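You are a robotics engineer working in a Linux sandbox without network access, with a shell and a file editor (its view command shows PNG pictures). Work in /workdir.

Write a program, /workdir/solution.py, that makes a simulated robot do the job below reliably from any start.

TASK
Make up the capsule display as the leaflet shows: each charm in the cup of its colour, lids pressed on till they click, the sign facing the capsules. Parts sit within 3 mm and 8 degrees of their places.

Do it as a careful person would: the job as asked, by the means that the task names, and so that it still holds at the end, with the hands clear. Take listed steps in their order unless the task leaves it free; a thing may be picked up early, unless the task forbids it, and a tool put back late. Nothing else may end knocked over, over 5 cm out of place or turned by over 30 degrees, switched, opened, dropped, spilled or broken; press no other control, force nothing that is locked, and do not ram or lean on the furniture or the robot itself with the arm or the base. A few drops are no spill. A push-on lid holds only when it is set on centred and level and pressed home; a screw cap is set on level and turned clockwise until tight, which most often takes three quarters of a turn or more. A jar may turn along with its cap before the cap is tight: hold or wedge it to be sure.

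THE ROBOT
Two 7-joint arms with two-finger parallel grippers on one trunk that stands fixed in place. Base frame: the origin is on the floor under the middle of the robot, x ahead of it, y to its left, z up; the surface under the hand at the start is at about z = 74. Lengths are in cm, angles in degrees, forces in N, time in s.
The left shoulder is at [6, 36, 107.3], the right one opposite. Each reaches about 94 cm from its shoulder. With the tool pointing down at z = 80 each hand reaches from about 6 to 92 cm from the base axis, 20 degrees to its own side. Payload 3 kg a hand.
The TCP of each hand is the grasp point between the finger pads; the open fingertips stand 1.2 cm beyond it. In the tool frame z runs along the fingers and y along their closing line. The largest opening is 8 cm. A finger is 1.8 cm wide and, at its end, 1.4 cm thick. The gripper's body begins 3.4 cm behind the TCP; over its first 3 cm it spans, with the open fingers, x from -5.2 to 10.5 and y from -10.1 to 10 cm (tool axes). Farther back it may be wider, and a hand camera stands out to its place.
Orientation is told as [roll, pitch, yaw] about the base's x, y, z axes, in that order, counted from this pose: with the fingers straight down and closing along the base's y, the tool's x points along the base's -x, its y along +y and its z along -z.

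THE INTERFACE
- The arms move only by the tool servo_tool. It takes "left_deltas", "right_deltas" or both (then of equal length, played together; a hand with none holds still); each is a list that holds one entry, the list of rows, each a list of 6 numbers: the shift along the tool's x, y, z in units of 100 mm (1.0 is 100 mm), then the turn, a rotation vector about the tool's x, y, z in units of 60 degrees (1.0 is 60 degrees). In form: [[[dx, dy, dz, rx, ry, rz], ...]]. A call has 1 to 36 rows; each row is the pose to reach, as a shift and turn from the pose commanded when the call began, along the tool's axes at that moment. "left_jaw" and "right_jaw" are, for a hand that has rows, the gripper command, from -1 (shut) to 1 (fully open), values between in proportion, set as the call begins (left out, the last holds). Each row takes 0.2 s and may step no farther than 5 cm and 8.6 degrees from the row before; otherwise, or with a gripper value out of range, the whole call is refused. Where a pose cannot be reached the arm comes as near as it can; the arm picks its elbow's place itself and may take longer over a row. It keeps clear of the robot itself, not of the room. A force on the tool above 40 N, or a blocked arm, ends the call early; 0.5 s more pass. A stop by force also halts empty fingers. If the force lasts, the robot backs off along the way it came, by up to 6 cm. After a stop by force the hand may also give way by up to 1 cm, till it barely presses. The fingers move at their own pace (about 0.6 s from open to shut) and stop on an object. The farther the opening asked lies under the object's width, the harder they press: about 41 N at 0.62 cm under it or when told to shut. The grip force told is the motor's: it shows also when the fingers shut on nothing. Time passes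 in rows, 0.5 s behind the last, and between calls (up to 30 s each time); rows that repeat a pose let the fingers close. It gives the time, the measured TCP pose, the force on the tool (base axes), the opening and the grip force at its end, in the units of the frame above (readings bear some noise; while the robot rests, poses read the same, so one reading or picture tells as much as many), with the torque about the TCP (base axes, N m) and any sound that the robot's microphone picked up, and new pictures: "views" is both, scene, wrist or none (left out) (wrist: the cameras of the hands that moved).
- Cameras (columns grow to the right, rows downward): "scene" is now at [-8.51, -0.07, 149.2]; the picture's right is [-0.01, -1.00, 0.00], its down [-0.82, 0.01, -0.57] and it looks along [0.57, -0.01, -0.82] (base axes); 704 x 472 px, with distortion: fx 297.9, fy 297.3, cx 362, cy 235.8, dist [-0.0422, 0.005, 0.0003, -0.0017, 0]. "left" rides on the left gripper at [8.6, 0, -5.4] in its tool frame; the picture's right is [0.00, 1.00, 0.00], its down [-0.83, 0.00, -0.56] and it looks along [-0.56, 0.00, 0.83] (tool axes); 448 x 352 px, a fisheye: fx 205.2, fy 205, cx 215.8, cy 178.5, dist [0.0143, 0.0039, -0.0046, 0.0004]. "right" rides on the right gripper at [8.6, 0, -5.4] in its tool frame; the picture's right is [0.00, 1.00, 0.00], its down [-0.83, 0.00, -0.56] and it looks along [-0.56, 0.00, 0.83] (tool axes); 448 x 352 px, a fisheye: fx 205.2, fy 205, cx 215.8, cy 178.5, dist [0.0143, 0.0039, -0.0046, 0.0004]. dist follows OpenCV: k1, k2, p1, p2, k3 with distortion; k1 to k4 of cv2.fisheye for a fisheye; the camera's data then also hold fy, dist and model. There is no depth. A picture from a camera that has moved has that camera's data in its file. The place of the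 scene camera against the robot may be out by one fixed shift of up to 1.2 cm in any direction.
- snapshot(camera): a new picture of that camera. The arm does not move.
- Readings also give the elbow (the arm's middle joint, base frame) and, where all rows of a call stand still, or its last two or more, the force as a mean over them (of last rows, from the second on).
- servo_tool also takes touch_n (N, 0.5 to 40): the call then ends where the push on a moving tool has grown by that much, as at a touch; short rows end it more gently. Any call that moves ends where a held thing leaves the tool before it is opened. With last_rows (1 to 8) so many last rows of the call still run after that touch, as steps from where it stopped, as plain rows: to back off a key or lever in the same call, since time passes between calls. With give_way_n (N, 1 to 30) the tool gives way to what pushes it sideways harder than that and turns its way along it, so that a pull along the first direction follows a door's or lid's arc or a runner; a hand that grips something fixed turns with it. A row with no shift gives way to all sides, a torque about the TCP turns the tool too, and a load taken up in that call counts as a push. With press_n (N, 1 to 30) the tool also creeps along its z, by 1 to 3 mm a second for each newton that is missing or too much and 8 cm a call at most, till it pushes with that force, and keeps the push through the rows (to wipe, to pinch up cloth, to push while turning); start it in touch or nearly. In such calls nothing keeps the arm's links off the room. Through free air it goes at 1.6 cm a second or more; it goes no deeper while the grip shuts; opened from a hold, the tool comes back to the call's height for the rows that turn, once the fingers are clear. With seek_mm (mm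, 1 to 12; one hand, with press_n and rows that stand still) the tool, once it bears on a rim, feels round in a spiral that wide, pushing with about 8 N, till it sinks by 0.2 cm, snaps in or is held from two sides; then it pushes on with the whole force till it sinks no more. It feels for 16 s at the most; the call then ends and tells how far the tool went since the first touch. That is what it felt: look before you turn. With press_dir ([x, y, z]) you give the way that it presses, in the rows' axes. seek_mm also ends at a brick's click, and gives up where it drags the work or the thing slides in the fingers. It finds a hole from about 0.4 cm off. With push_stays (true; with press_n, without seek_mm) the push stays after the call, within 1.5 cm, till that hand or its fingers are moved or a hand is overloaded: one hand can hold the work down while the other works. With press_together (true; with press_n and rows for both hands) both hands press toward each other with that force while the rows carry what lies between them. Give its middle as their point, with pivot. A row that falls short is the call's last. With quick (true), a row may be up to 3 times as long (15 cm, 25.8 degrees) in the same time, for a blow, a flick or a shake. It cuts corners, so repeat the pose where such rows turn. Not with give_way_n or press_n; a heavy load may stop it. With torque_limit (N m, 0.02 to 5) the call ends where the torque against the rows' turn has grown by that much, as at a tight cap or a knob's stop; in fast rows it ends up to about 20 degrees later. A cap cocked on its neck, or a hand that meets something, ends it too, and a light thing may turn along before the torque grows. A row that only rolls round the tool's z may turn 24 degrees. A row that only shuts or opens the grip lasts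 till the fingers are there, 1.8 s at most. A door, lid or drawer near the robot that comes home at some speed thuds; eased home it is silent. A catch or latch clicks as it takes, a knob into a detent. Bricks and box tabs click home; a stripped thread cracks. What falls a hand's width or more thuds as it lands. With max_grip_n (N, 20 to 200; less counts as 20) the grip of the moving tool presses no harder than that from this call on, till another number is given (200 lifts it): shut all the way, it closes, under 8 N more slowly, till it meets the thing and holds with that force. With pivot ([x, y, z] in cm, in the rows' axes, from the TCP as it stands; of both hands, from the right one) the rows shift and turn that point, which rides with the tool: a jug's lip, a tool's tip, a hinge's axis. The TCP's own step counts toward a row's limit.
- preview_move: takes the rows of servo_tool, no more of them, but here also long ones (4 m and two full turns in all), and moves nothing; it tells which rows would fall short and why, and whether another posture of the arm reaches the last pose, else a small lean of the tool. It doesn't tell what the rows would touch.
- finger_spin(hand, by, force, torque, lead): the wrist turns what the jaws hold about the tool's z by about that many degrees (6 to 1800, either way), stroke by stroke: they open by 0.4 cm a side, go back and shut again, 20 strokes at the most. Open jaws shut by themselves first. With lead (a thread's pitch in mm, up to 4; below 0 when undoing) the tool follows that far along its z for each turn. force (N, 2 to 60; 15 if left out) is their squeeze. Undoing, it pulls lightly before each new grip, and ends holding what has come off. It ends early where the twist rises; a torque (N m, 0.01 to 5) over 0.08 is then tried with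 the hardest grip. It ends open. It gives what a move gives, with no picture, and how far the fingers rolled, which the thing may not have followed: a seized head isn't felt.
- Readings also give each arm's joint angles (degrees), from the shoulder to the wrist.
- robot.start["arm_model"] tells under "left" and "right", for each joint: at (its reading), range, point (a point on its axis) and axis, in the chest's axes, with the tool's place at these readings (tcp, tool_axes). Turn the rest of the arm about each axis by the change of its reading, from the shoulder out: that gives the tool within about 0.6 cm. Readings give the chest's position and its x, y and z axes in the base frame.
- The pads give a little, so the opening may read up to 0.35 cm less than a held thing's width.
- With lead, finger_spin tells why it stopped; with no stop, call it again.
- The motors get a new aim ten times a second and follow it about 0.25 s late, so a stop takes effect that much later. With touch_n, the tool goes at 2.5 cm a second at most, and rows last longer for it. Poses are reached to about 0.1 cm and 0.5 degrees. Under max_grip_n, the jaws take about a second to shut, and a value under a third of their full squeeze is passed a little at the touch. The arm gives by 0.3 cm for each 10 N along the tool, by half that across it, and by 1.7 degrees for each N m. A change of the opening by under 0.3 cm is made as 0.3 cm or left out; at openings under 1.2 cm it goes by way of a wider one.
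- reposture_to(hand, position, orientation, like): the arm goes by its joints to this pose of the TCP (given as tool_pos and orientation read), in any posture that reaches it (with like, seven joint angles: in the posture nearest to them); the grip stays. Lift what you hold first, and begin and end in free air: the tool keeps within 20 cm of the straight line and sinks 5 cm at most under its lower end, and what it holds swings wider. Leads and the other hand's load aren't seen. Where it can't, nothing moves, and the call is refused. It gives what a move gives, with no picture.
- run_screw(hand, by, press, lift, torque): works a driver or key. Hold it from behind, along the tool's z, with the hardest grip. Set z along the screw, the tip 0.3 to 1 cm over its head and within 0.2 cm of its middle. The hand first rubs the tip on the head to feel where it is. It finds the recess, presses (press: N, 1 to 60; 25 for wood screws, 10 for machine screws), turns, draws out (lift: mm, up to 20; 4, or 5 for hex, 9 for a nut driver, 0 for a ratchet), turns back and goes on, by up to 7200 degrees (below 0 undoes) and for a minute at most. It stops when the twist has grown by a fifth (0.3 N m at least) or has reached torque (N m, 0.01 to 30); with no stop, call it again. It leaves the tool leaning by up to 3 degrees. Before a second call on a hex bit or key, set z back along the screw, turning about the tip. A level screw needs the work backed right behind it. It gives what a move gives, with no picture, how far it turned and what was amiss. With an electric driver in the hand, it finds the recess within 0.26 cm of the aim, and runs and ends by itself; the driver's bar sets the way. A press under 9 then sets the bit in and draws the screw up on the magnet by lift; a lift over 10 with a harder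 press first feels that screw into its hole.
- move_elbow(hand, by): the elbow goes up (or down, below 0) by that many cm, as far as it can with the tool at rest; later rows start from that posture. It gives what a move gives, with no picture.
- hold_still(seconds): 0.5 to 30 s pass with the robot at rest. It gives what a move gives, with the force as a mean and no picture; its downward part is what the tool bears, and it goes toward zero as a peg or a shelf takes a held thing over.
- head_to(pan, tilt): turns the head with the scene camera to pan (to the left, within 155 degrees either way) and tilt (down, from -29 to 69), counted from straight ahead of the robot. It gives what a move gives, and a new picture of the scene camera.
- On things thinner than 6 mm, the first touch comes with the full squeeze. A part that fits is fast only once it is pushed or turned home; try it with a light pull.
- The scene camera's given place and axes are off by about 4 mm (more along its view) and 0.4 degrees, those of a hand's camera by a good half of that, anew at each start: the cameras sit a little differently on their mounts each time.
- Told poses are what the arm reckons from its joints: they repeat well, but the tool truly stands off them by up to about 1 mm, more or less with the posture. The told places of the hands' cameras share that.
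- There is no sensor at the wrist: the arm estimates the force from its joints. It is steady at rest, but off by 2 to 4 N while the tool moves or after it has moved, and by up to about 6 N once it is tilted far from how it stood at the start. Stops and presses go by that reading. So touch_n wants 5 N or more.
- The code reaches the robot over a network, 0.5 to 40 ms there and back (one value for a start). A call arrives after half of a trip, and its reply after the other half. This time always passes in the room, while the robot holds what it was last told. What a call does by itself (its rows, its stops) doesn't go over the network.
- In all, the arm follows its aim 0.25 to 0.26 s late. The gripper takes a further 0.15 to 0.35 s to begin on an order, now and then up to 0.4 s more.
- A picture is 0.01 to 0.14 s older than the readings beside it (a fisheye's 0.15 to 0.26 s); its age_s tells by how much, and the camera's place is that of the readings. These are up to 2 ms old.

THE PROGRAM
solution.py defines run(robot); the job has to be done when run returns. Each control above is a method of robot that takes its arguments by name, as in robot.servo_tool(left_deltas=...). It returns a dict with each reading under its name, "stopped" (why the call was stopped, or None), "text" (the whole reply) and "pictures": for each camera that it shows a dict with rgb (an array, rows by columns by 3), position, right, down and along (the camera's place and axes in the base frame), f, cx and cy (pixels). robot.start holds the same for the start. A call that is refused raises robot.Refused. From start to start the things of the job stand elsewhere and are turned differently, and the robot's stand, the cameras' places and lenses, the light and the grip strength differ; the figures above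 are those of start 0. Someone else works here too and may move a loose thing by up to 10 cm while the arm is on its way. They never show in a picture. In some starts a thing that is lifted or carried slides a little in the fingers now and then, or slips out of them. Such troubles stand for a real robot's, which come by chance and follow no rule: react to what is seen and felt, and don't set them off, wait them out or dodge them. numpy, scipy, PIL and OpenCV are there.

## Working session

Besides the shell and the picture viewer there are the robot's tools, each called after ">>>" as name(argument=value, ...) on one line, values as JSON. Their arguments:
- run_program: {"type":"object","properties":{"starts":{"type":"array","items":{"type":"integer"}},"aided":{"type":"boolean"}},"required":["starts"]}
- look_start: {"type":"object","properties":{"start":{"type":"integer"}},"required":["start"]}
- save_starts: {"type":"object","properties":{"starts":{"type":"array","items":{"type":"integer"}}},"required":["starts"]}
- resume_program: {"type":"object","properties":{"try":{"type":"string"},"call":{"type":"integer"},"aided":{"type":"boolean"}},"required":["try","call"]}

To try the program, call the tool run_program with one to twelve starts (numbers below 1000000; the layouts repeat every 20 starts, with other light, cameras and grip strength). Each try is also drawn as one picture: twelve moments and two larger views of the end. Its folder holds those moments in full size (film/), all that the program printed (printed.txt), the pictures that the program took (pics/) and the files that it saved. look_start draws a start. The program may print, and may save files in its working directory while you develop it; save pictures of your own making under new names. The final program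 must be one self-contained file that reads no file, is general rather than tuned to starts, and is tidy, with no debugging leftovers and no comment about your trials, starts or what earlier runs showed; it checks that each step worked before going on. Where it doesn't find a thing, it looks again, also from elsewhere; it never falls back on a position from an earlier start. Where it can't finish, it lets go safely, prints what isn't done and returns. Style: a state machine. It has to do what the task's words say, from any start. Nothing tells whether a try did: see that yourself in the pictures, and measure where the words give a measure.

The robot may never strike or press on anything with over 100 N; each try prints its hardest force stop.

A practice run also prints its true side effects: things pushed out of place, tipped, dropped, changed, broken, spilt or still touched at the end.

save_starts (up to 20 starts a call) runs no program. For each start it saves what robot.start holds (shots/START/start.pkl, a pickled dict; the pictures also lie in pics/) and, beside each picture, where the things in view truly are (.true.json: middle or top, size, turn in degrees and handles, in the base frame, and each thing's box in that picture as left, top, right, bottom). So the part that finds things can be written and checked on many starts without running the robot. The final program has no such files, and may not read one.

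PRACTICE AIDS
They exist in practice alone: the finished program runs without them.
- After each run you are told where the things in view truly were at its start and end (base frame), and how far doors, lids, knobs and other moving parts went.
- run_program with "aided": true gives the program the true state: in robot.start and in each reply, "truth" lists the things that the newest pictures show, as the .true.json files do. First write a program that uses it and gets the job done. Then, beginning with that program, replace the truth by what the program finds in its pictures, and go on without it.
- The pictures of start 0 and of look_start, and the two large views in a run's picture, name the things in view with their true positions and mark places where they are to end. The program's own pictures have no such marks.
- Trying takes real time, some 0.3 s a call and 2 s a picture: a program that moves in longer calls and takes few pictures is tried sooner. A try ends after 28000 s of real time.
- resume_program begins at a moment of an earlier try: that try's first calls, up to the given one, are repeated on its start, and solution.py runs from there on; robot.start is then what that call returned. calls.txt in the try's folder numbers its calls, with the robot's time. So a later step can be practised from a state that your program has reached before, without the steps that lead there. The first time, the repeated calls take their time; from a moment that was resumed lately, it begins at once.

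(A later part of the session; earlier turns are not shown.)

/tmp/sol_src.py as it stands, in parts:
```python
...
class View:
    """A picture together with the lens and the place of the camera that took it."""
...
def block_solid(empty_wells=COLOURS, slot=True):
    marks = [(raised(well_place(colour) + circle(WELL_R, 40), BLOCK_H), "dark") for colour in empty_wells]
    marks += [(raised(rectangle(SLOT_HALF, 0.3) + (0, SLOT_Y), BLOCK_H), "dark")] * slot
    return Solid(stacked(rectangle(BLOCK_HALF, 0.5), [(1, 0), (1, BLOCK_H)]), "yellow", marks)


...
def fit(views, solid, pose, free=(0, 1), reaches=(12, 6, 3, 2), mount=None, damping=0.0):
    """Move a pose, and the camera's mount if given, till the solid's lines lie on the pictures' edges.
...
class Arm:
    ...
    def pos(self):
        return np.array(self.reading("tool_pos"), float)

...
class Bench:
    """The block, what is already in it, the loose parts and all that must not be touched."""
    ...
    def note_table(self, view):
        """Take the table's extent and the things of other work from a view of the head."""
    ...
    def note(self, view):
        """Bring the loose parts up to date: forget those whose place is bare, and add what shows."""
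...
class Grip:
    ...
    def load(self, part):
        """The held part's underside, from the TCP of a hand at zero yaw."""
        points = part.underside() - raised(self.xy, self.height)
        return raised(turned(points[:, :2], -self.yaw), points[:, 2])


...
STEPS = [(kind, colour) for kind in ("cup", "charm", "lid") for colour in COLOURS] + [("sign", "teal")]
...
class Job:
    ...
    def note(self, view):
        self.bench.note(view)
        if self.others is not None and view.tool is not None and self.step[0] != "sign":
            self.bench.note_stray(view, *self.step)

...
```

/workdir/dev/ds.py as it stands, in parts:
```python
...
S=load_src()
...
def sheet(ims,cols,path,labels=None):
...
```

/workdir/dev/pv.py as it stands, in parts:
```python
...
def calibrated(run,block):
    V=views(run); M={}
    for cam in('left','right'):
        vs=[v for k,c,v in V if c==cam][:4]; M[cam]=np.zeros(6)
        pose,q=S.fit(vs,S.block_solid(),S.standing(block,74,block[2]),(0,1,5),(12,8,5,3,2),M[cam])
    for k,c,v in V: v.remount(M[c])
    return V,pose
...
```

```bash
cd /workdir && cat dev/pv.py; ls runs/035_start99908/ runs/035_start99908/pics | tr '\n' ' ' | cut -c1-4000; grep -n -B3 SETBACK runs/036_start99908/debug.txt | cut -c1-200
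```

```text
from ds import *
import json
from PIL import Image
np.set_printoptions(precision=2,suppress=True,linewidth=200)
S.DBG=lambda *a:None
CAM=np.column_stack([[0,1,0],[-0.8278,0,-0.561],[-0.561,0,0.8278]])
def views(run):
    out=[]
    for f in sorted(glob.glob(f'/workdir/runs/{run}/pics/*.json'),key=lambda f:int(f.split('/')[-1].split('_')[0])):
        if 'true' in f: continue
        k,cam=f.split('/')[-1][:-5].split('_'); p=json.load(open(f)); p['rgb']=np.array(Image.open(f[:-4]+'png').convert('RGB'))
        if cam=='scene' or int(k)==0: continue
        R=np.column_stack([p['right'],p['down'],p['along']])@CAM.T
        out.append((int(k),cam,S.View(p,(np.array(p['position'])-R@(8.6,0,-5.4),R,8.0))))
    return out
def calibrated(run,block):
    V=views(run); M={}
    for cam in('left','right'):
        vs=[v for k,c,v in V if c==cam][:4]; M[cam]=np.zeros(6)
        pose,q=S.fit(vs,S.block_solid(),S.standing(block,74,block[2]),(0,1,5),(12,8,5,3,2),M[cam])
    for k,c,v in V: v.remount(M[c])
    return V,pose
def story(run,block,colours=S.COLOURS,last=False):
    V,pose=calibrated(run,block); B=S.Bench(); B.block=pose; res={}
    for k,cam,v in V:
        for c in colours:
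            seat=B.seat('charm',c)
            if np.linalg.norm(v.pos[:2]-seat[:2])>2.6 or not 87<v.pos[2]<89.5: continue
            cups=[S.Part('cup',d,B.seat('cup',d)[:2],z=S.WELL_Z+2).prism().corners(0.1) for d in S.COLOURS]
            p,q=S.fit([v.without(cups)],S.block_solid((),True),B.block,(0,1,5),(10,5,2),damping=50.)
            if q>0.6: B.block=p
            seat=B.seat('charm',c)
            cup,qn=S.fit([v],S.NECKS[c],B.seat('cup',c),(0,1),(5,3,2))
            ch=S.covered_charm(v,c,seat)
            loc=lambda d:S.turned(d[:2],-seat[5])
            res.setdefault(c,[]).append((k,cam,v,loc(cup-seat),np.r_[loc(ch-seat),ch[5]-seat[5]],seat))
    return res
if __name__=='__main__':
    res=story(sys.argv[1],np.array(sys.argv[2:5],float),sys.argv[5:] or S.COLOURS); ims=[]; lab=[]
    for c,rs in res.items():
        for k,cam,v,cup,ch,seat in rs:
            print(c,k,cam,'cup',cup,'charm',ch); ims.append(crop(v,seat[:3]+(0,0,1.3),52,2.4)[0]); lab.append(f'{c} {k}')
    sheet(ims,min(6,len(ims)),'/workdir/v/a.png',lab)
runs/035_start99908/: calls.txt film film.png pics printed.txt solution.py  runs/035_start99908/pics: 000_left.json 000_left.png 000_right.json 000_right.png 000_scene.json 000_scene.png 004_scene.json 004_scene.png 007_left.json 007_left.png 009_left.json 009_left.png 012_left.json 012_left.png 014_left.json 014_left.png 020_right.json 020_right.png 022_right.json 022_right.png 025_right.json 025_right.png 027_right.json 027_right.png 033_left.json 033_left.png 035_left.json 035_left.png 037_left.json 037_left.png 045_left.json 045_left.png 055_left.json 055_left.png 060_right.json 060_right.png 062_right.json 062_right.png 065_right.json 065_right.png 072_right.json 072_right.png 082_right.json 082_right.png 087_left.json 087_left.png 091_right.json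 091_right.png 093_right.json 093_right.png 101_right.json 101_right.png 110_right.json 110_right.png 114_left.json 114_left.png 116_left.json 116_left.png 118_left.json 118_left.png 125_left.json 125_left.png 134_left.json 134_left.png 136_left.json 136_left.png 138_left.json 138_left.png 141_left.json 141_left.png 148_left.json 148_left.png 156_left.json 156_left.png 163_left.json 163_left.png 170_left.json 170_left.png 172_left.json 172_left.png 174_left.json 174_left.png 177_left.json 177_left.png 183_left.json 183_left.png 192_left.json 192_left.png 199_left.json 199_left.png 201_left.json 201_left.png 203_left.json 203_left.png 205_left.json 205_left.png 212_left.json 212_left.png 220_left.json 220_left.png 227_left.json 227_left.png 234_left.json 234_left.png 236_left.json 236_left.png 239_right.json 239_right.png 242_right.json 242_right.png 244_right.json 244_right.png 250_right.json 250_right.png 259_right.json 259_right.png 264_left.json 264_left.png 266_left.json 266_left.png 268_left.json 268_left.png 274_left.json 274_left.png 283_left.json 283_left.png 293_left.json 293_left.png 298_right.json 298_right.png 300_right.json 300_right.png 302_right.json 302_right.png 308_right.json 308_right.png 311_right.json 311_right.png 313_right.json 313_right.png 315_right.json 315_right.png 317_right.json 317_right.png 319_right.json 319_right.png 325_right.json 325_right.png 330_left.json 330_left.png 332_left.json 332_left.png 340_right.json 340_right.png 344_left.json 344_left.png 346_left.json 346_left.png 355_right.json 355_right.png 357_right.json 357_right.png 359_right.json 359_right.png 365_right.json 365_right.png 367_right.json 367_right.png 369_right.json 369_right.png 376_right.json 376_right.png 378_right.json 378_right.png 380_right.json 380_right.png 386_right.json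 386_right.png 388_right.json 388_right.png 391_right.json 391_right.png 397_right.json 397_right.png 399_right.json 399_right.png 401_right.json 401_right.png 407_right.json 407_right.png 410_right.json 410_right.png 412_right.json 412_right.png 418_right.json 418_right.png 421_left.json 421_left.png 423_left.json 423_left.png 431_right.json 431_right.png 433_right.json 433_right.png 435_right.json 435_right.png 444_right.json 444_right.png 446_right.json 446_right.png 448_right.json 448_right.png 456_right.json 456_right.png 464_right.json 464_right.png 476_right.json 476_right.png 482_right.json 482_right.png 484_right.json 484_right.png 486_right.json 486_right.png 488_right.json 488_right.png 494_right.json 494_right.png 503_right.json 503_right.png 513_right.json 513_right.png 515_right.json 515_right.png 519_left.json 519_left.png 521_left.json 521_left.png 523_left.json 523_left.png 525_left.json 525_left.png 527_left.json 527_left.png 534_left.json 534_left.png 542_left.json 542_left.png 549_left.json 549_left.png 557_left.json 557_left.png 566_left.json 566_left.png 569_right.json 569_right.png 571_right.json 571_right.png 573_right.json 573_right.png 579_right.json 579_right.png 587_right.json 587_right.png 595_right.json 595_right.png 598_right.json 598_right.png 600_right.json 600_right.png 606_right.json 606_right.png 608_right.json 608_right.png 610_right.json 610_right.png 626_right.json
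61-    cup in [ 0.07  0.04 -0.01  0.    0.    0.  ] 1.0
62--- choose ('cup', 'blue') call 90 pic 27 t 185.6
63--- locate ('cup', 'green') call 91 pic 27 t 191.2
64:    SETBACK 1 locate
--
171-    carried 76.65 2.29
172--- set_down ('charm', 'green') call 217 pic 60 t 437.5
173-    set down [ 0.06 -0.06  0.  ]
174:    SETBACK 1 locate
```

```bash
cd /workdir/dev && cat ds.py | head -60; cat > t_replay.py <<'E'
from pv import *
run='035_start99908'
V,pose=calibrated(run,np.array([50.3,0.8,-92.]))
p=json.load(open(f'/workdir/runs/{run}/pics/004_scene.json')); p['rgb']=np.array(Image.open(f'/workdir/runs/{run}/pics/004_scene.png').convert('RGB'))
sv=S.View(p); hm=np.zeros(6); S.fit([sv],S.block_solid(),pose,(),(6,3,2),hm)
B=S.Bench(); B.block=pose; B.note_table(sv)
print(B.fixtures); print(B.rest)
def show(k):
    print(k,[(q.kind,q.colour,q.xy.round(1).tolist(),round(q.doubt,1)) for q in B.loose if np.linalg.norm(q.xy-(60.7,-18))<14])
show('scene')
for k,c,v in V:
    if k>460: break
    if k<30 or k>230:
        if k>230: B.placed={(a,b) for a in('cup','charm') for b in S.COLOURS}
        B.note(v); print(k,c,v.pos.round(1),end=' '); show('')
E
python t_replay.py
```

```text
import pickle,glob,sys,os,time
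import numpy as np, cv2
def load_src(*names):
    g={}
    src=''.join(open(f).read() for f in sorted(glob.glob('/workdir/src/*.py')))
    import types
    m=types.ModuleType('sol'); sys.modules['sol']=m
    open('/tmp/sol_src.py','w').write(src)
    exec(compile(src,'/tmp/sol_src.py','exec'),m.__dict__)
    return m
S=load_src()
def mkview(l):
    if l['cam']=='scene': return S.View(l['pic'])
    st=l['state'];h=l['cam']
    R=S.Rotation.from_euler('xyz',st[h+'_orientation'],degrees=True).as_matrix()@S.TOOL_DOWN
    return S.View(l['pic'],(np.array(st[h+'_tool_pos']),R,st[h+'_grip_width']))
def logs(pat): return {os.path.basename(os.path.dirname(f)):pickle.load(open(f,'rb')) for f in sorted(glob.glob(f'/workdir/runs/{pat}/log.pkl'))}
def sheet(ims,cols,path,labels=None):
    h=max(i.shape[0] for i in ims);w=max(i.shape[1] for i in ims); out=[]
    for k,i in enumerate(ims):
        if i.ndim==2: i=np.dstack([i]*3)
        o=np.zeros((h,w,3),np.uint8); o[:i.shape[0],:i.shape[1]]=np.clip(i,0,255)
        if labels: cv2.putText(o,str(labels[k]),(3,14),0,0.45,(255,0,0),1)
        out.append(o)
    while len(out)%cols: out.append(out[0]*0)
    cv2.imwrite(path,np.vstack([np.hstack(out[k:k+cols]) for k in range(0,len(out),cols)])[...,::-1])
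def crop(v,P,r,sc):
    c=v.project(P); M=np.array([[sc,0,(r-c[0])*sc],[0,sc,(r-c[1])*sc]],float)
    return cv2.warpAffine(v.rgb,M,(int(2*r*sc),int(2*r*sc)),flags=cv2.INTER_CUBIC), (lambda uv:(np.asarray(uv)-c+r)*sc)
def starts():
    out={}
    for s in range(20):
        st=pickle.load(open(f'/workdir/shots/{s}/start.pkl','rb'))
        import json
        f=glob.glob(f'/workdir/shots/{s}/**/*scene*.true.json',recursive=True)[0]
        T=json.load(open(f)); out[s]=(st,T)
    return out
def draw(v,im,P,col,closed=True,sc=1,off=(0,0)):
    cv2.polylines(im,[np.rint(((v.project(P)-off)+0.5)*sc*8-4).astype(np.int32)],closed,col,1,cv2.LINE_AA,3)
def calib(log,hand,verbose=False):
    ls=[l for l in log if l['cam']==hand and l['tag'] in('block','high')]; vs=[mkview(l) for l in ls]
    tb=[t for t in log[0]['truth'] if 'block' in t['name']][0]
    m=np.zeros(6); pose=S.standing(np.array(tb['centre'][:2])+[0.5,-0.5],74,tb['yaw']+1)
    pose,q=S.fit(vs,S.block_solid(),pose,(0,1,5),(20,12))
    pose,q=S.fit(vs,S.block_solid(),pose,(0,1,5),(10,6,3,2),mount=m)
    return m,pose,q,vs,tb
def overlay(v,solid,pose,sc=2,reach=2,box=None):
    im=cv2.resize(np.clip(v.rgb*(150/np.median(v.rgb)),0,255).astype(np.uint8),None,fx=sc,fy=sc,interpolation=cv2.INTER_CUBIC)
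    e=S.trace(v,solid,pose,reach); uv=v.project(S.placed(e[:,:3],pose)); d=e[:,5]-(uv*e[:,3:5]).sum(1)
    for p,n,dd,w in zip(uv,e[:,3:5],d,e[:,6]):
        cv2.circle(im,tuple(np.rint(((p+.5)*sc-.5)*4).astype(int)),3,(255,0,0) if abs(dd)>0.9 else (0,0,0) if w<0.2 else (0,255,255),-1,cv2.LINE_AA,2)
    if box:
        c=v.project(S.placed(solid.rings.mean((0,1)),pose))*sc; M=np.array([[1,0,box*sc-c[0]],[0,1,box*sc-c[1]]])
        im=cv2.warpAffine(im,np.rint(M),(2*box*sc,2*box*sc))
    return im
import re
def mounts(name):
    M=pickle.load(open('/workdir/dev/mounts.pkl','rb'))
    if (name,'left') in M: return {h:M[name,h] for h in('left','right')}
    f=f'/workdir/runs/{name}/debug.txt'
[Prism(xy=array([75.24, 14.9 ]), top=100.5, yaw=np.int64(-100), half=(22.0, 9.75), radius=0.0, rise=2.0), Prism(xy=array([74.99, 69.39]), top=100.5, yaw=np.int64(-90), half=(22.0, 9.75), radius=0.0, rise=2.0), Prism(xy=array([45.75, 48.75]), top=79.0, yaw=90.0, half=(9.65, 9.65), radius=0.0, rise=0.0)]
Prism(xy=array([ 56.54, -28.06]), top=76.2, yaw=-88, half=(4.0, 2.5), radius=0.8, rise=0.0)
scene [('sign', 'teal', [56.5, -28.1], 0.8), ('charm', 'green', [51.0, -16.6], 1.0), ('lid', None, [60.5, -18.1], 1.0)]
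7 left [45.   8.8 97.5]  [('sign', 'teal', [56.5, -28.1], 0.8), ('charm', 'green', [51.1, -16.6], 0.8), ('lid', None, [60.7, -18.5], 0.9)]
9 left [45.  -7.2 91.5]  [('sign', 'teal', [56.5, -28.1], 0.8), ('charm', 'green', [51.1, -16.5], 0.5), ('lid', None, [60.6, -18.2], 0.8)]
12 left [52.8 -7.3 91.4]  [('sign', 'teal', [56.5, -28.1], 0.8), ('lid', None, [60.6, -18.2], 0.8), ('charm', 'green', [51.2, -16.5], 0.5)]
14 left [52.8  8.7 91.5]  [('sign', 'teal', [56.5, -28.1], 0.8), ('lid', None, [60.6, -18.2], 0.8), ('charm', 'green', [51.2, -16.5], 0.5)]
20 right [46.7 -7.1 97. ]  [('sign', 'teal', [56.5, -28.1], 0.8), ('charm', 'green', [51.2, -16.6], 0.4), ('lid', None, [60.5, -18.2], 0.6)]
22 right [47.1  9.  91. ]  [('sign', 'teal', [56.5, -28.1], 0.8), ('charm', 'green', [51.2, -16.6], 0.4), ('lid', None, [60.5, -18.2], 0.6)]
25 right [53.5  8.7 91. ]  [('sign', 'teal', [56.5, -28.1], 0.8), ('charm', 'green', [51.2, -16.6], 0.4), ('lid', None, [60.5, -18.2], 0.6)]
27 right [53.  -7.4 91. ]  [('sign', 'teal', [56.5, -28.1], 0.8), ('charm', 'green', [51.2, -16.6], 0.4), ('lid', None, [60.5, -18.2], 0.6)]
234 left [48.5 -1.2 88.8]  [('sign', 'teal', [56.5, -28.1], 0.8), ('charm', 'green', [51.2, -16.6], 0.4), ('lid', None, [60.5, -18.2], 0.6)]
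236 left [ 51.4 -15.3  91.4]  [('sign', 'teal', [56.5, -28.1], 0.8), ('charm', 'green', [51.2, -16.6], 0.2), ('lid', None, [60.5, -18.0], 0.5)]
239 right [ 48.8 -28.1  94. ]  [('sign', 'teal', [56.5, -28.1], 0.8), ('charm', 'green', [51.2, -16.6], 0.2), ('lid', None, [60.5, -18.0], 0.5)]
242 right [ 51.  -16.3  85.9]  [('sign', 'teal', [56.5, -28.1], 0.8), ('lid', None, [60.5, -18.0], 0.5), ('charm', 'green', [51.3, -16.8], 0.2)]
244 right [ 45.9 -10.7  83.9]  [('sign', 'teal', [56.5, -28.1], 0.8), ('lid', None, [60.5, -18.0], 0.5), ('charm', 'green', [51.3, -16.8], 0.2)]
250 right [56.4 -9.7 86.3]  [('sign', 'teal', [56.5, -28.1], 0.8), ('lid', None, [60.5, -18.0], 0.5)]
259 right [48.7 -9.5 88.4]  [('sign', 'teal', [56.5, -28.1], 0.8), ('lid', None, [60.5, -18.0], 0.5)]
264 left [ 36.9 -12.2  91.4]  [('sign', 'teal', [56.5, -28.1], 0.8), ('lid', None, [60.5, -18.0], 0.5)]
266 left [ 37.4 -13.4  86.3]  [('sign', 'teal', [56.5, -28.1], 0.8), ('lid', None, [60.5, -18.0], 0.5)]
268 left [ 32.4 -19.2  85.2]  [('sign', 'teal', [56.5, -28.1], 0.8)]
274 left [43.8  3.5 87. ]  [('sign', 'teal', [56.5, -28.1], 0.8)]
283 left [47.8 10.  88.9]  [('sign', 'teal', [56.5, -28.1], 0.8)]
293 left [47.8  9.9 88.9]  [('sign', 'teal', [56.5, -28.1], 0.8)]
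298 right [ 59.8 -18.   91. ]  [('sign', 'teal', [56.5, -28.1], 0.8), ('lid', None, [60.6, -18.1], 0.2)]
300 right [ 60.  -17.9  85.9]  [('sign', 'teal', [56.5, -28.1], 0.8), ('lid', None, [60.6, -18.1], 0.2)]
302 right [ 52.9 -15.3  90.4]  [('sign', 'teal', [56.5, -28.1], 0.8), ('lid', None, [60.6, -18.1], 0.2)]
308 right [ 60.  -17.9  91. ]  [('sign', 'teal', [56.5, -28.1], 0.8), ('lid', None, [60.5, -18.1], 0.2)]
311 right [ 61.1 -18.6  85.9]  [('sign', 'teal', [56.5, -28.1], 0.8), ('lid', None, [60.5, -18.1], 0.2)]
313 right [ 66.8 -23.6  90.4]  [('sign', 'teal', [56.5, -28.1], 0.8), ('lid', None, [60.5, -18.1], 0.2)]
315 right [ 61.1 -18.7  91. ]  [('sign', 'teal', [56.5, -28.1], 0.8), ('lid', None, [60.5, -18.1], 0.2)]
317 right [ 61.3 -18.5  86. ]  [('sign', 'teal', [56.5, -28.1], 0.8), ('lid', None, [60.5, -18.1], 0.2)]
319 right [ 68.3 -21.1  90.5]  [('sign', 'teal', [56.5, -28.1], 0.8), ('lid', None, [60.5, -18.1], 0.2)]
325 right [ 61.2 -18.4  91. ]  [('sign', 'teal', [56.5, -28.1], 0.8), ('lid', None, [60.5, -18.1], 0.2)]
330 left [ 59.3 -19.   86.4]  [('sign', 'teal', [56.5, -28.1], 0.8), ('lid', None, [60.5, -18.1], 0.2)]
332 left [ 51.9 -14.9  90.8]  [('sign', 'teal', [56.5, -28.1], 0.8), ('lid', None, [60.5, -18.1], 0.2)]
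340 right [ 59.9 -18.1  91.1]  [('sign', 'teal', [56.5, -28.1], 0.8), ('lid', None, [60.5, -18.1], 0.2)]
344 left [ 61.4 -19.1  86.3]  [('sign', 'teal', [56.5, -28.1], 0.8), ('lid', None, [60.5, -18.1], 0.2)]
346 left [ 67.1 -24.   90.9]  [('sign', 'teal', [56.5, -28.1], 0.8), ('lid', None, [60.5, -18.1], 0.2)]
355 right [ 59.9 -18.   91.1]  [('sign', 'teal', [56.5, -28.1], 0.8), ('lid', None, [60.5, -18.1], 0.2)]
357 right [ 60.  -17.7  86.1]  [('sign', 'teal', [56.5, -28.1], 0.8), ('lid', None, [60.5, -18.1], 0.2)]
359 right [ 53.4 -12.1  88.2]  [('sign', 'teal', [56.5, -28.1], 0.8), ('lid', None, [60.5, -18.1], 0.2)]
365 right [ 60.  -17.7  91. ]  [('sign', 'teal', [56.5, -28.1], 0.8), ('lid', None, [60.5, -18.1], 0.2)]
367 right [ 59.9 -17.8  85.9]  [('sign', 'teal', [56.5, -28.1], 0.8), ('lid', None, [60.5, -18.1], 0.2)]
369 right [ 52.8 -15.2  90.4]  [('sign', 'teal', [56.5, -28.1], 0.8), ('lid', None, [60.5, -18.1], 0.2)]
376 right [ 59.9 -17.9  91. ]  [('sign', 'teal', [56.5, -28.1], 0.8), ('lid', None, [60.5, -18.1], 0.2)]
378 right [ 61.1 -18.6  86. ]  [('sign', 'teal', [56.5, -28.1], 0.8), ('lid', None, [60.5, -18.1], 0.2)]
380 right [ 68.6 -22.9  88.3]  [('sign', 'teal', [56.5, -28.1], 0.8), ('lid', None, [60.5, -18.1], 0.2)]
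386 right [ 61.1 -18.5  91.1]  [('sign', 'teal', [56.5, -28.1], 0.8), ('lid', None, [60.5, -18.1], 0.2)]
388 right [ 59.9 -18.   85.9]  [('sign', 'teal', [56.5, -28.1], 0.8), ('lid', None, [60.5, -18.1], 0.2)]
391 right [ 51.3 -16.5  85.6]  [('sign', 'teal', [56.5, -28.1], 0.8), ('lid', None, [60.5, -18.1], 0.2)]
397 right [ 59.9 -18.   91. ]  [('sign', 'teal', [56.5, -28.1], 0.8), ('lid', None, [60.5, -18.1], 0.2)]
399 right [ 61.2 -18.5  85.9]  [('sign', 'teal', [56.5, -28.1], 0.8), ('lid', None, [60.5, -18.1], 0.2)]
401 right [ 68.3 -21.1  90.5]  [('sign', 'teal', [56.5, -28.1], 0.8), ('lid', None, [60.5, -18.1], 0.2)]
407 right [ 61.2 -18.5  91. ]  [('sign', 'teal', [56.5, -28.1], 0.8), ('lid', None, [60.5, -18.1], 0.2)]
410 right [ 60.3 -17.6  86. ]  [('sign', 'teal', [56.5, -28.1], 0.8), ('lid', None, [60.5, -18.1], 0.2)]
412 right [ 55.3 -11.8  90.4]  [('sign', 'teal', [56.5, -28.1], 0.8), ('lid', None, [60.5, -18.1], 0.2)]
418 right [ 60.2 -17.7  91. ]  [('sign', 'teal', [56.5, -28.1], 0.8), ('lid', None, [60.5, -18.1], 0.2)]
421 left [ 59.2 -19.1  86.4]  [('sign', 'teal', [56.5, -28.1], 0.8), ('lid', None, [60.5, -18.1], 0.2)]
423 left [ 51.5 -12.9  88.6]  [('sign', 'teal', [56.5, -28.1], 0.8), ('lid', None, [60.5, -18.1], 0.2)]
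431 right [ 59.8 -18.1  91.3]  [('sign', 'teal', [56.5, -28.1], 0.8), ('lid', None, [60.5, -18.1], 0.2)]
433 right [ 61.1 -18.6  85.9]  [('sign', 'teal', [56.5, -28.1], 0.8), ('lid', None, [60.5, -18.1], 0.2)]
435 right [ 65.7 -24.4  90.4]  [('sign', 'teal', [56.5, -28.1], 0.8), ('lid', None, [60.5, -18.1], 0.2)]
444 right [ 69.6 -22.1  91. ]  [('sign', 'teal', [56.5, -28.1], 0.8), ('lid', None, [69.4, -21.4], 0.2)]
446 right [ 69.  -22.1  85.9]  [('sign', 'teal', [56.5, -28.1], 0.8), ('lid', None, [68.7, -21.4], 0.2)]
448 right [ 65.3 -28.6  84.7]  [('sign', 'teal', [56.5, -28.1], 0.8), ('lid', None, [68.7, -21.4], 0.2)]
456 right [44.  -2.7 86.4]  [('sign', 'teal', [56.5, -28.1], 0.8), ('lid', None, [68.7, -21.4], 0.2)]
```

```bash
cd /workdir/dev && cat > t_replay.py <<'E'
from pv import *
run='035_start99908'
V,pose=calibrated(run,np.array([50.3,0.8,-92.]))
p=json.load(open(f'/workdir/runs/{run}/pics/004_scene.json')); p['rgb']=np.array(Image.open(f'/workdir/runs/{run}/pics/004_scene.png').convert('RGB'))
sv=S.View(p); hm=np.zeros(6); S.fit([sv],S.block_solid(),pose,(),(6,3,2),hm)
B=S.Bench(); B.block=pose; B.note_table(sv)
def show(k):
    print(k,[(q.kind,q.colour,q.xy.round(1).tolist(),round(q.doubt,1)) for q in B.loose if np.linalg.norm(q.xy-(60.7,-18))<24])
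show('scene')
L={33:0,60:1,87:2,114:3,136:4,172:5,201:6,236:7,264:8,298:9}
for k,c,v in V:
    if k>300: break
    if k<30 or k in L:
        if k in L: B.placed=set(S.STEPS[:L[k]])
        B.note(v); print(k,c,v.pos.round(1),end=' '); show('')
ims=[v.rgb for k,c,v in V if k in (236,239,242,244,298,300,302,308,311)]
sheet(ims,3,'/workdir/v/a.png',[236,239,242,244,298,300,302,308,311])
E
python t_replay.py; grep -n -A25 "locate ('charm', 'green')" ../runs/036_start99908/debug.txt | head -40 | cut -c1-220; cat ../src/e_room.py
```

```text
scene [('sign', 'teal', [56.5, -28.1], 0.8), ('charm', 'green', [51.0, -16.6], 1.0), ('lid', None, [38.3, -12.3], 1.0), ('lid', None, [60.5, -18.1], 1.0)]
7 left [45.   8.8 97.5]  [('sign', 'teal', [56.5, -28.1], 0.8), ('charm', 'green', [51.1, -16.6], 0.8), ('lid', None, [60.7, -18.5], 0.9), ('lid', None, [39.4, -11.2], 0.7)]
9 left [45.  -7.2 91.5]  [('sign', 'teal', [56.5, -28.1], 0.8), ('lid', None, [39.4, -11.2], 0.7), ('charm', 'green', [51.1, -16.5], 0.5), ('lid', None, [60.6, -18.2], 0.8)]
12 left [52.8 -7.3 91.4]  [('sign', 'teal', [56.5, -28.1], 0.8), ('lid', None, [60.6, -18.2], 0.8), ('charm', 'green', [51.2, -16.5], 0.5), ('lid', None, [37.9, -12.4], 0.7)]
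14 left [52.8  8.7 91.5]  [('sign', 'teal', [56.5, -28.1], 0.8), ('lid', None, [60.6, -18.2], 0.8), ('charm', 'green', [51.2, -16.5], 0.5), ('lid', None, [37.9, -12.4], 0.7)]
20 right [46.7 -7.1 97. ]  [('sign', 'teal', [56.5, -28.1], 0.8), ('lid', None, [37.9, -12.4], 0.7), ('charm', 'green', [51.2, -16.6], 0.4), ('lid', None, [60.5, -18.2], 0.6)]
22 right [47.1  9.  91. ]  [('sign', 'teal', [56.5, -28.1], 0.8), ('lid', None, [37.9, -12.4], 0.7), ('charm', 'green', [51.2, -16.6], 0.4), ('lid', None, [60.5, -18.2], 0.6)]
25 right [53.5  8.7 91. ]  [('sign', 'teal', [56.5, -28.1], 0.8), ('lid', None, [37.9, -12.4], 0.7), ('charm', 'green', [51.2, -16.6], 0.4), ('lid', None, [60.5, -18.2], 0.6)]
27 right [53.  -7.4 91. ]  [('sign', 'teal', [56.5, -28.1], 0.8), ('lid', None, [37.9, -12.4], 0.7), ('charm', 'green', [51.2, -16.6], 0.4), ('lid', None, [60.5, -18.2], 0.6)]
33 left [35.7 20.2 91.5]  [('sign', 'teal', [56.5, -28.1], 0.8), ('lid', None, [37.9, -12.4], 0.7), ('charm', 'green', [51.2, -16.6], 0.4), ('lid', None, [60.5, -18.2], 0.6)]
60 right [27.4 17.9 91. ]  [('sign', 'teal', [56.5, -28.1], 0.8), ('charm', 'green', [51.2, -16.6], 0.4), ('lid', None, [60.5, -18.2], 0.6), ('lid', None, [38.2, -10.7], 1.2)]
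87 left [25.6 -4.1 91.4]  [('sign', 'teal', [56.5, -28.1], 0.8), ('charm', 'green', [51.2, -16.6], 0.4), ('lid', None, [60.5, -18.2], 0.6), ('lid', None, [38.7, -12.5], 0.7)]
114 left [32.5  7.5 91.5]  [('sign', 'teal', [56.5, -28.1], 0.8), ('charm', 'green', [51.2, -16.6], 0.4), ('lid', None, [60.5, -18.2], 0.6), ('lid', None, [38.7, -12.5], 0.7)]
136 left [25.   9.5 91.5]  [('sign', 'teal', [56.5, -28.1], 0.8), ('charm', 'green', [51.2, -16.6], 0.4), ('lid', None, [60.5, -18.2], 0.6), ('lid', None, [38.7, -12.5], 0.7)]
172 left [35.4 -4.5 91.5]  [('sign', 'teal', [56.5, -28.1], 0.8), ('charm', 'green', [51.2, -16.6], 0.4), ('lid', None, [60.5, -18.2], 0.6), ('lid', None, [38.4, -12.3], 0.5), ('lid', None, [57.9, -16.7], 1.0)]
201 left [39.8 -3.3 91.5]  [('sign', 'teal', [56.5, -28.1], 0.8), ('charm', 'green', [51.2, -16.6], 0.4), ('lid', None, [60.5, -18.2], 0.6), ('lid', None, [38.4, -12.3], 0.5), ('lid', None, [57.9, -16.7], 1.0)]
236 left [ 51.4 -15.3  91.4]  [('sign', 'teal', [56.5, -28.1], 0.8), ('lid', None, [38.4, -12.3], 0.5), ('lid', None, [57.9, -16.7], 1.0), ('charm', 'green', [51.2, -16.6], 0.2), ('lid', None, [60.5, -18.0], 0.5)]
264 left [ 36.9 -12.2  91.4]  [('sign', 'teal', [56.5, -28.1], 0.8), ('lid', None, [57.9, -16.7], 1.0), ('lid', None, [60.5, -18.0], 0.5), ('lid', None, [38.4, -12.3], 0.2)]
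298 right [ 59.8 -18.   91. ]  [('sign', 'teal', [56.5, -28.1], 0.8), ('lid', None, [57.9, -16.7], 1.0), ('lid', None, [38.4, -12.3], 0.2), ('lid', None, [60.6, -18.1], 0.2)]
161:-- locate ('charm', 'green') call 205 pic 56 t 412.0
162-    measure charm [ 51.38 -16.78  74.     0.     0.    42.  ] upright
163--- plan ('charm', 'green') call 207 pic 57 t 414.9
164-    move upright right Grip(yaw=40, xy=(0, 0), height=1.75, width=2.4, force=20.0, penalty=0.3, pitch=0, play=1.1) 82.0 2.0 -38.0 2.0 [ 32.   -3.5  74.    0.    0.  -78. ]
165--- approach ('charm', 'green') call 207 pic 57 t 414.9
166-    measure charm [ 51.35 -16.81  74.     0.     0.    42.78] upright
167-    still there [-0.04  0.02  0.    0.    0.    0.  ] 0.85
168--- take ('charm', 'green') call 211 pic 59 t 423.4
169-    gripped [ 0.05  0.14 -0.01] 2.29 17.3
170--- carry ('charm', 'green') call 216 pic 60 t 431.7
171-    carried 76.65 2.29
172--- set_down ('charm', 'green') call 217 pic 60 t 437.5
173-    set down [ 0.06 -0.06  0.  ]
174-    SETBACK 1 locate
175:-- locate ('charm', 'green') call 220 pic 60 t 441.8
176-    measure charm [ 31.83  -3.67  74.     0.     0.   281.58] upright
177--- plan ('charm', 'green') call 222 pic 61 t 444.2
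178-    move upright left Grip(yaw=90, xy=(0, 0.1), height=1.9, width=2.0, force=20.0, penalty=0.0, pitch=0.0, play=1.5) 11.58 2.0 -1.69 1.6 None
179--- approach ('charm', 'green') call 222 pic 61 t 444.2
180-    measure charm [ 31.66  -3.73  74.     0.     0.   281.02] upright
181-    still there [0.15 0.08 0.   0.   0.   0.  ] 0.82
182--- take ('charm', 'green') call 228 pic 63 t 459.3
183-    gripped [0.14 0.07 0.07] 1.87 17.2
184--- carry ('charm', 'green') call 233 pic 64 t 467.6
185-    carried 80.9 1.87
186--- line_up ('charm', 'green') call 234 pic 64 t 471.6
187-    block [-0.09 -0.04  0.    0.    0.   -0.15] 0.93
188--- drop_charm ('charm', 'green') call 236 pic 65 t 472.6
189-    down [ 0.02 -0.03  1.69] False [-0.3, 1.0, 1.3]
190--- check_charm ('charm', 'green') call 241 pic 65 t 480.0
191-    block [-0.06  0.02  0.    0.    0.    0.15] 1.0
192-    charm in [0.08 0.07] [ 0.36 -0.27] 0.75 0.78 upright
193--- nudge_charm ('charm', 'green') call 243 pic 66 t 483.0
194-    nudge -1.85 1 -0.05 [0.5, -0.2, 0.3]
195--- check_charm ('charm', 'green') call 247 pic 66 t 493.5
196-    block [-0.03  0.03  0.    0.    0.    0.06] 1.0
197-    charm in [ 0.09 -0.02] [-0.09 -0.01] 2.59 0.82 upright
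198--- choose ('charm', 'green') call 249 pic 67 t 495.7
199--- locate ('lid', 'pink') call 250 pic 67 t 501.8
200-    measure lid [ 38.39 -12.34  74.     0.     0.     0.  ] upright


# ---------------------------------------------------------------------------- clearance
@dataclass
class Prism:
    """An upright obstacle: a rectangle with rounded corners; with a rise, a ramp up along its y."""
    xy: np.ndarray
    top: float
    yaw: float = 0.0
    half: tuple = (0.0, 0.0)
    radius: float = 0.0
    rise: float = 0.0

    def distance(self, xy):
        beyond = np.abs(turned(np.asarray(xy) - self.xy, -self.yaw)) - self.half
        return np.linalg.norm(np.maximum(beyond, 0), axis=-1) + np.minimum(beyond.max(-1), 0) - self.radius

    def corners(self, margin):
        half = np.array(self.half) + self.radius + margin
        xy = self.xy + turned(half * [(1, 1), (1, -1), (-1, -1), (-1, 1)], self.yaw)
        return np.vstack([raised(xy, TABLE_Z), raised(xy, self.top_at(xy, margin))])

    def height(self, xy, margin):
        return np.where(self.distance(xy) <= margin, self.top_at(xy, margin), TABLE_Z)

    def top_at(self, xy, margin):
        into = turned(xy - self.xy, -self.yaw)[..., 1] + self.half[1] + margin
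        return np.minimum(self.top, TABLE_Z + self.rise * into) if self.rise else self.top


class Relief:
    """The height of the table and of what stands on it, everything widened by a margin."""
    CELL, CORNER, SHAPE = 0.2, np.array([0.0, -90.0]), np.array([600, 900])

    def __init__(self, prisms, margin):
        self.map = np.full(self.SHAPE, TABLE_Z, np.float32)
        for prism in prisms:
            span = np.hypot(*prism.half) + prism.radius + margin + self.CELL
            (i0, j0), (i1, j1) = self._cell(prism.xy - span), self._cell(prism.xy + span)
            xy = np.moveaxis(np.mgrid[i0:i1, j0:j1], 0, -1) * self.CELL + self.CORNER
            self.map[i0:i1, j0:j1] = np.maximum(self.map[i0:i1, j0:j1], prism.height(xy, margin))

    def _cell(self, xy):
        return np.clip(np.rint((xy - self.CORNER) / self.CELL).astype(int), 0, self.SHAPE - 1)

    def at(self, xy):
        cell = self._cell(np.asarray(xy, float))
        return self.map[cell[..., 0], cell[..., 1]]

    def lowest(self, shape, xy, yaw):
        """The lowest height of the TCP at which a hand of this shape stays clear."""
        return (self.at(spread(shape, xy, yaw)) - shape[:, 2]).max(-1)


def spread(shape, xy, yaw):
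    return np.asarray(xy, float)[..., None, :] + turned(shape[:, :2], np.asarray(yaw, float)[..., None])


def hand_shape(width, pitch=0.0):
    """Points on the underside of a hand at zero yaw, from its TCP."""
    half, across = width / 2, (-0.9, 0.0, 0.9)
    finger = np.vstack([grid(across, half + np.array([0.0, 0.7, 1.4]), TIP), grid(across, [half + 1.8], -0.9),
                        grid(across, [half + 2.2], -1.5), grid((-1.1, 0.0, 1.1), [half + 2.6], -2.0)])
    body = [grid(np.linspace(-2.2, 2.2, n), np.linspace(-10.2, 10.2, 18), z) for n, z in ((5, -3.4), (2, -7.0))]
    plug = [grid((-5.2, -4.1, -3.0), (-1.8, -0.6, 0.6, 1.8), z) for z in (-4.1, -7.0)]
    camera = grid(np.linspace(3.0, 11.0, 8), (-1.8, -0.6, 0.6, 1.8), -4.4)
    wrist = [raised(circle(6.0, 16), z) for z in (-9.5, -15.0, -22.0)]
    return np.vstack([finger, finger * (1, -1, 1), *body, *plug, camera, *wrist]) @ tool_axes(0.0, pitch).T


def room_left(prisms, shape, xy, yaw, z):
    """The level distance, up to ROOM, between a hand and whatever reaches up to it."""
    points, level = spread(shape, xy, yaw), z + shape[:, 2] - 0.25
    room = np.full(points.shape[:-2], ROOM if level.min() > TABLE_Z - 0.15 else -1.0)
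    for prism in prisms:
        low = level < prism.top
        if low.any() and prism.distance(xy).min() < 25.0:
            gap = prism.distance(points[..., low, :])
            if prism.rise:
                gap = np.maximum(gap, (level[low] - prism.top_at(points[..., low, :], 0.0)) / prism.rise)
            room = np.minimum(room, gap.min(-1))
    return room
```

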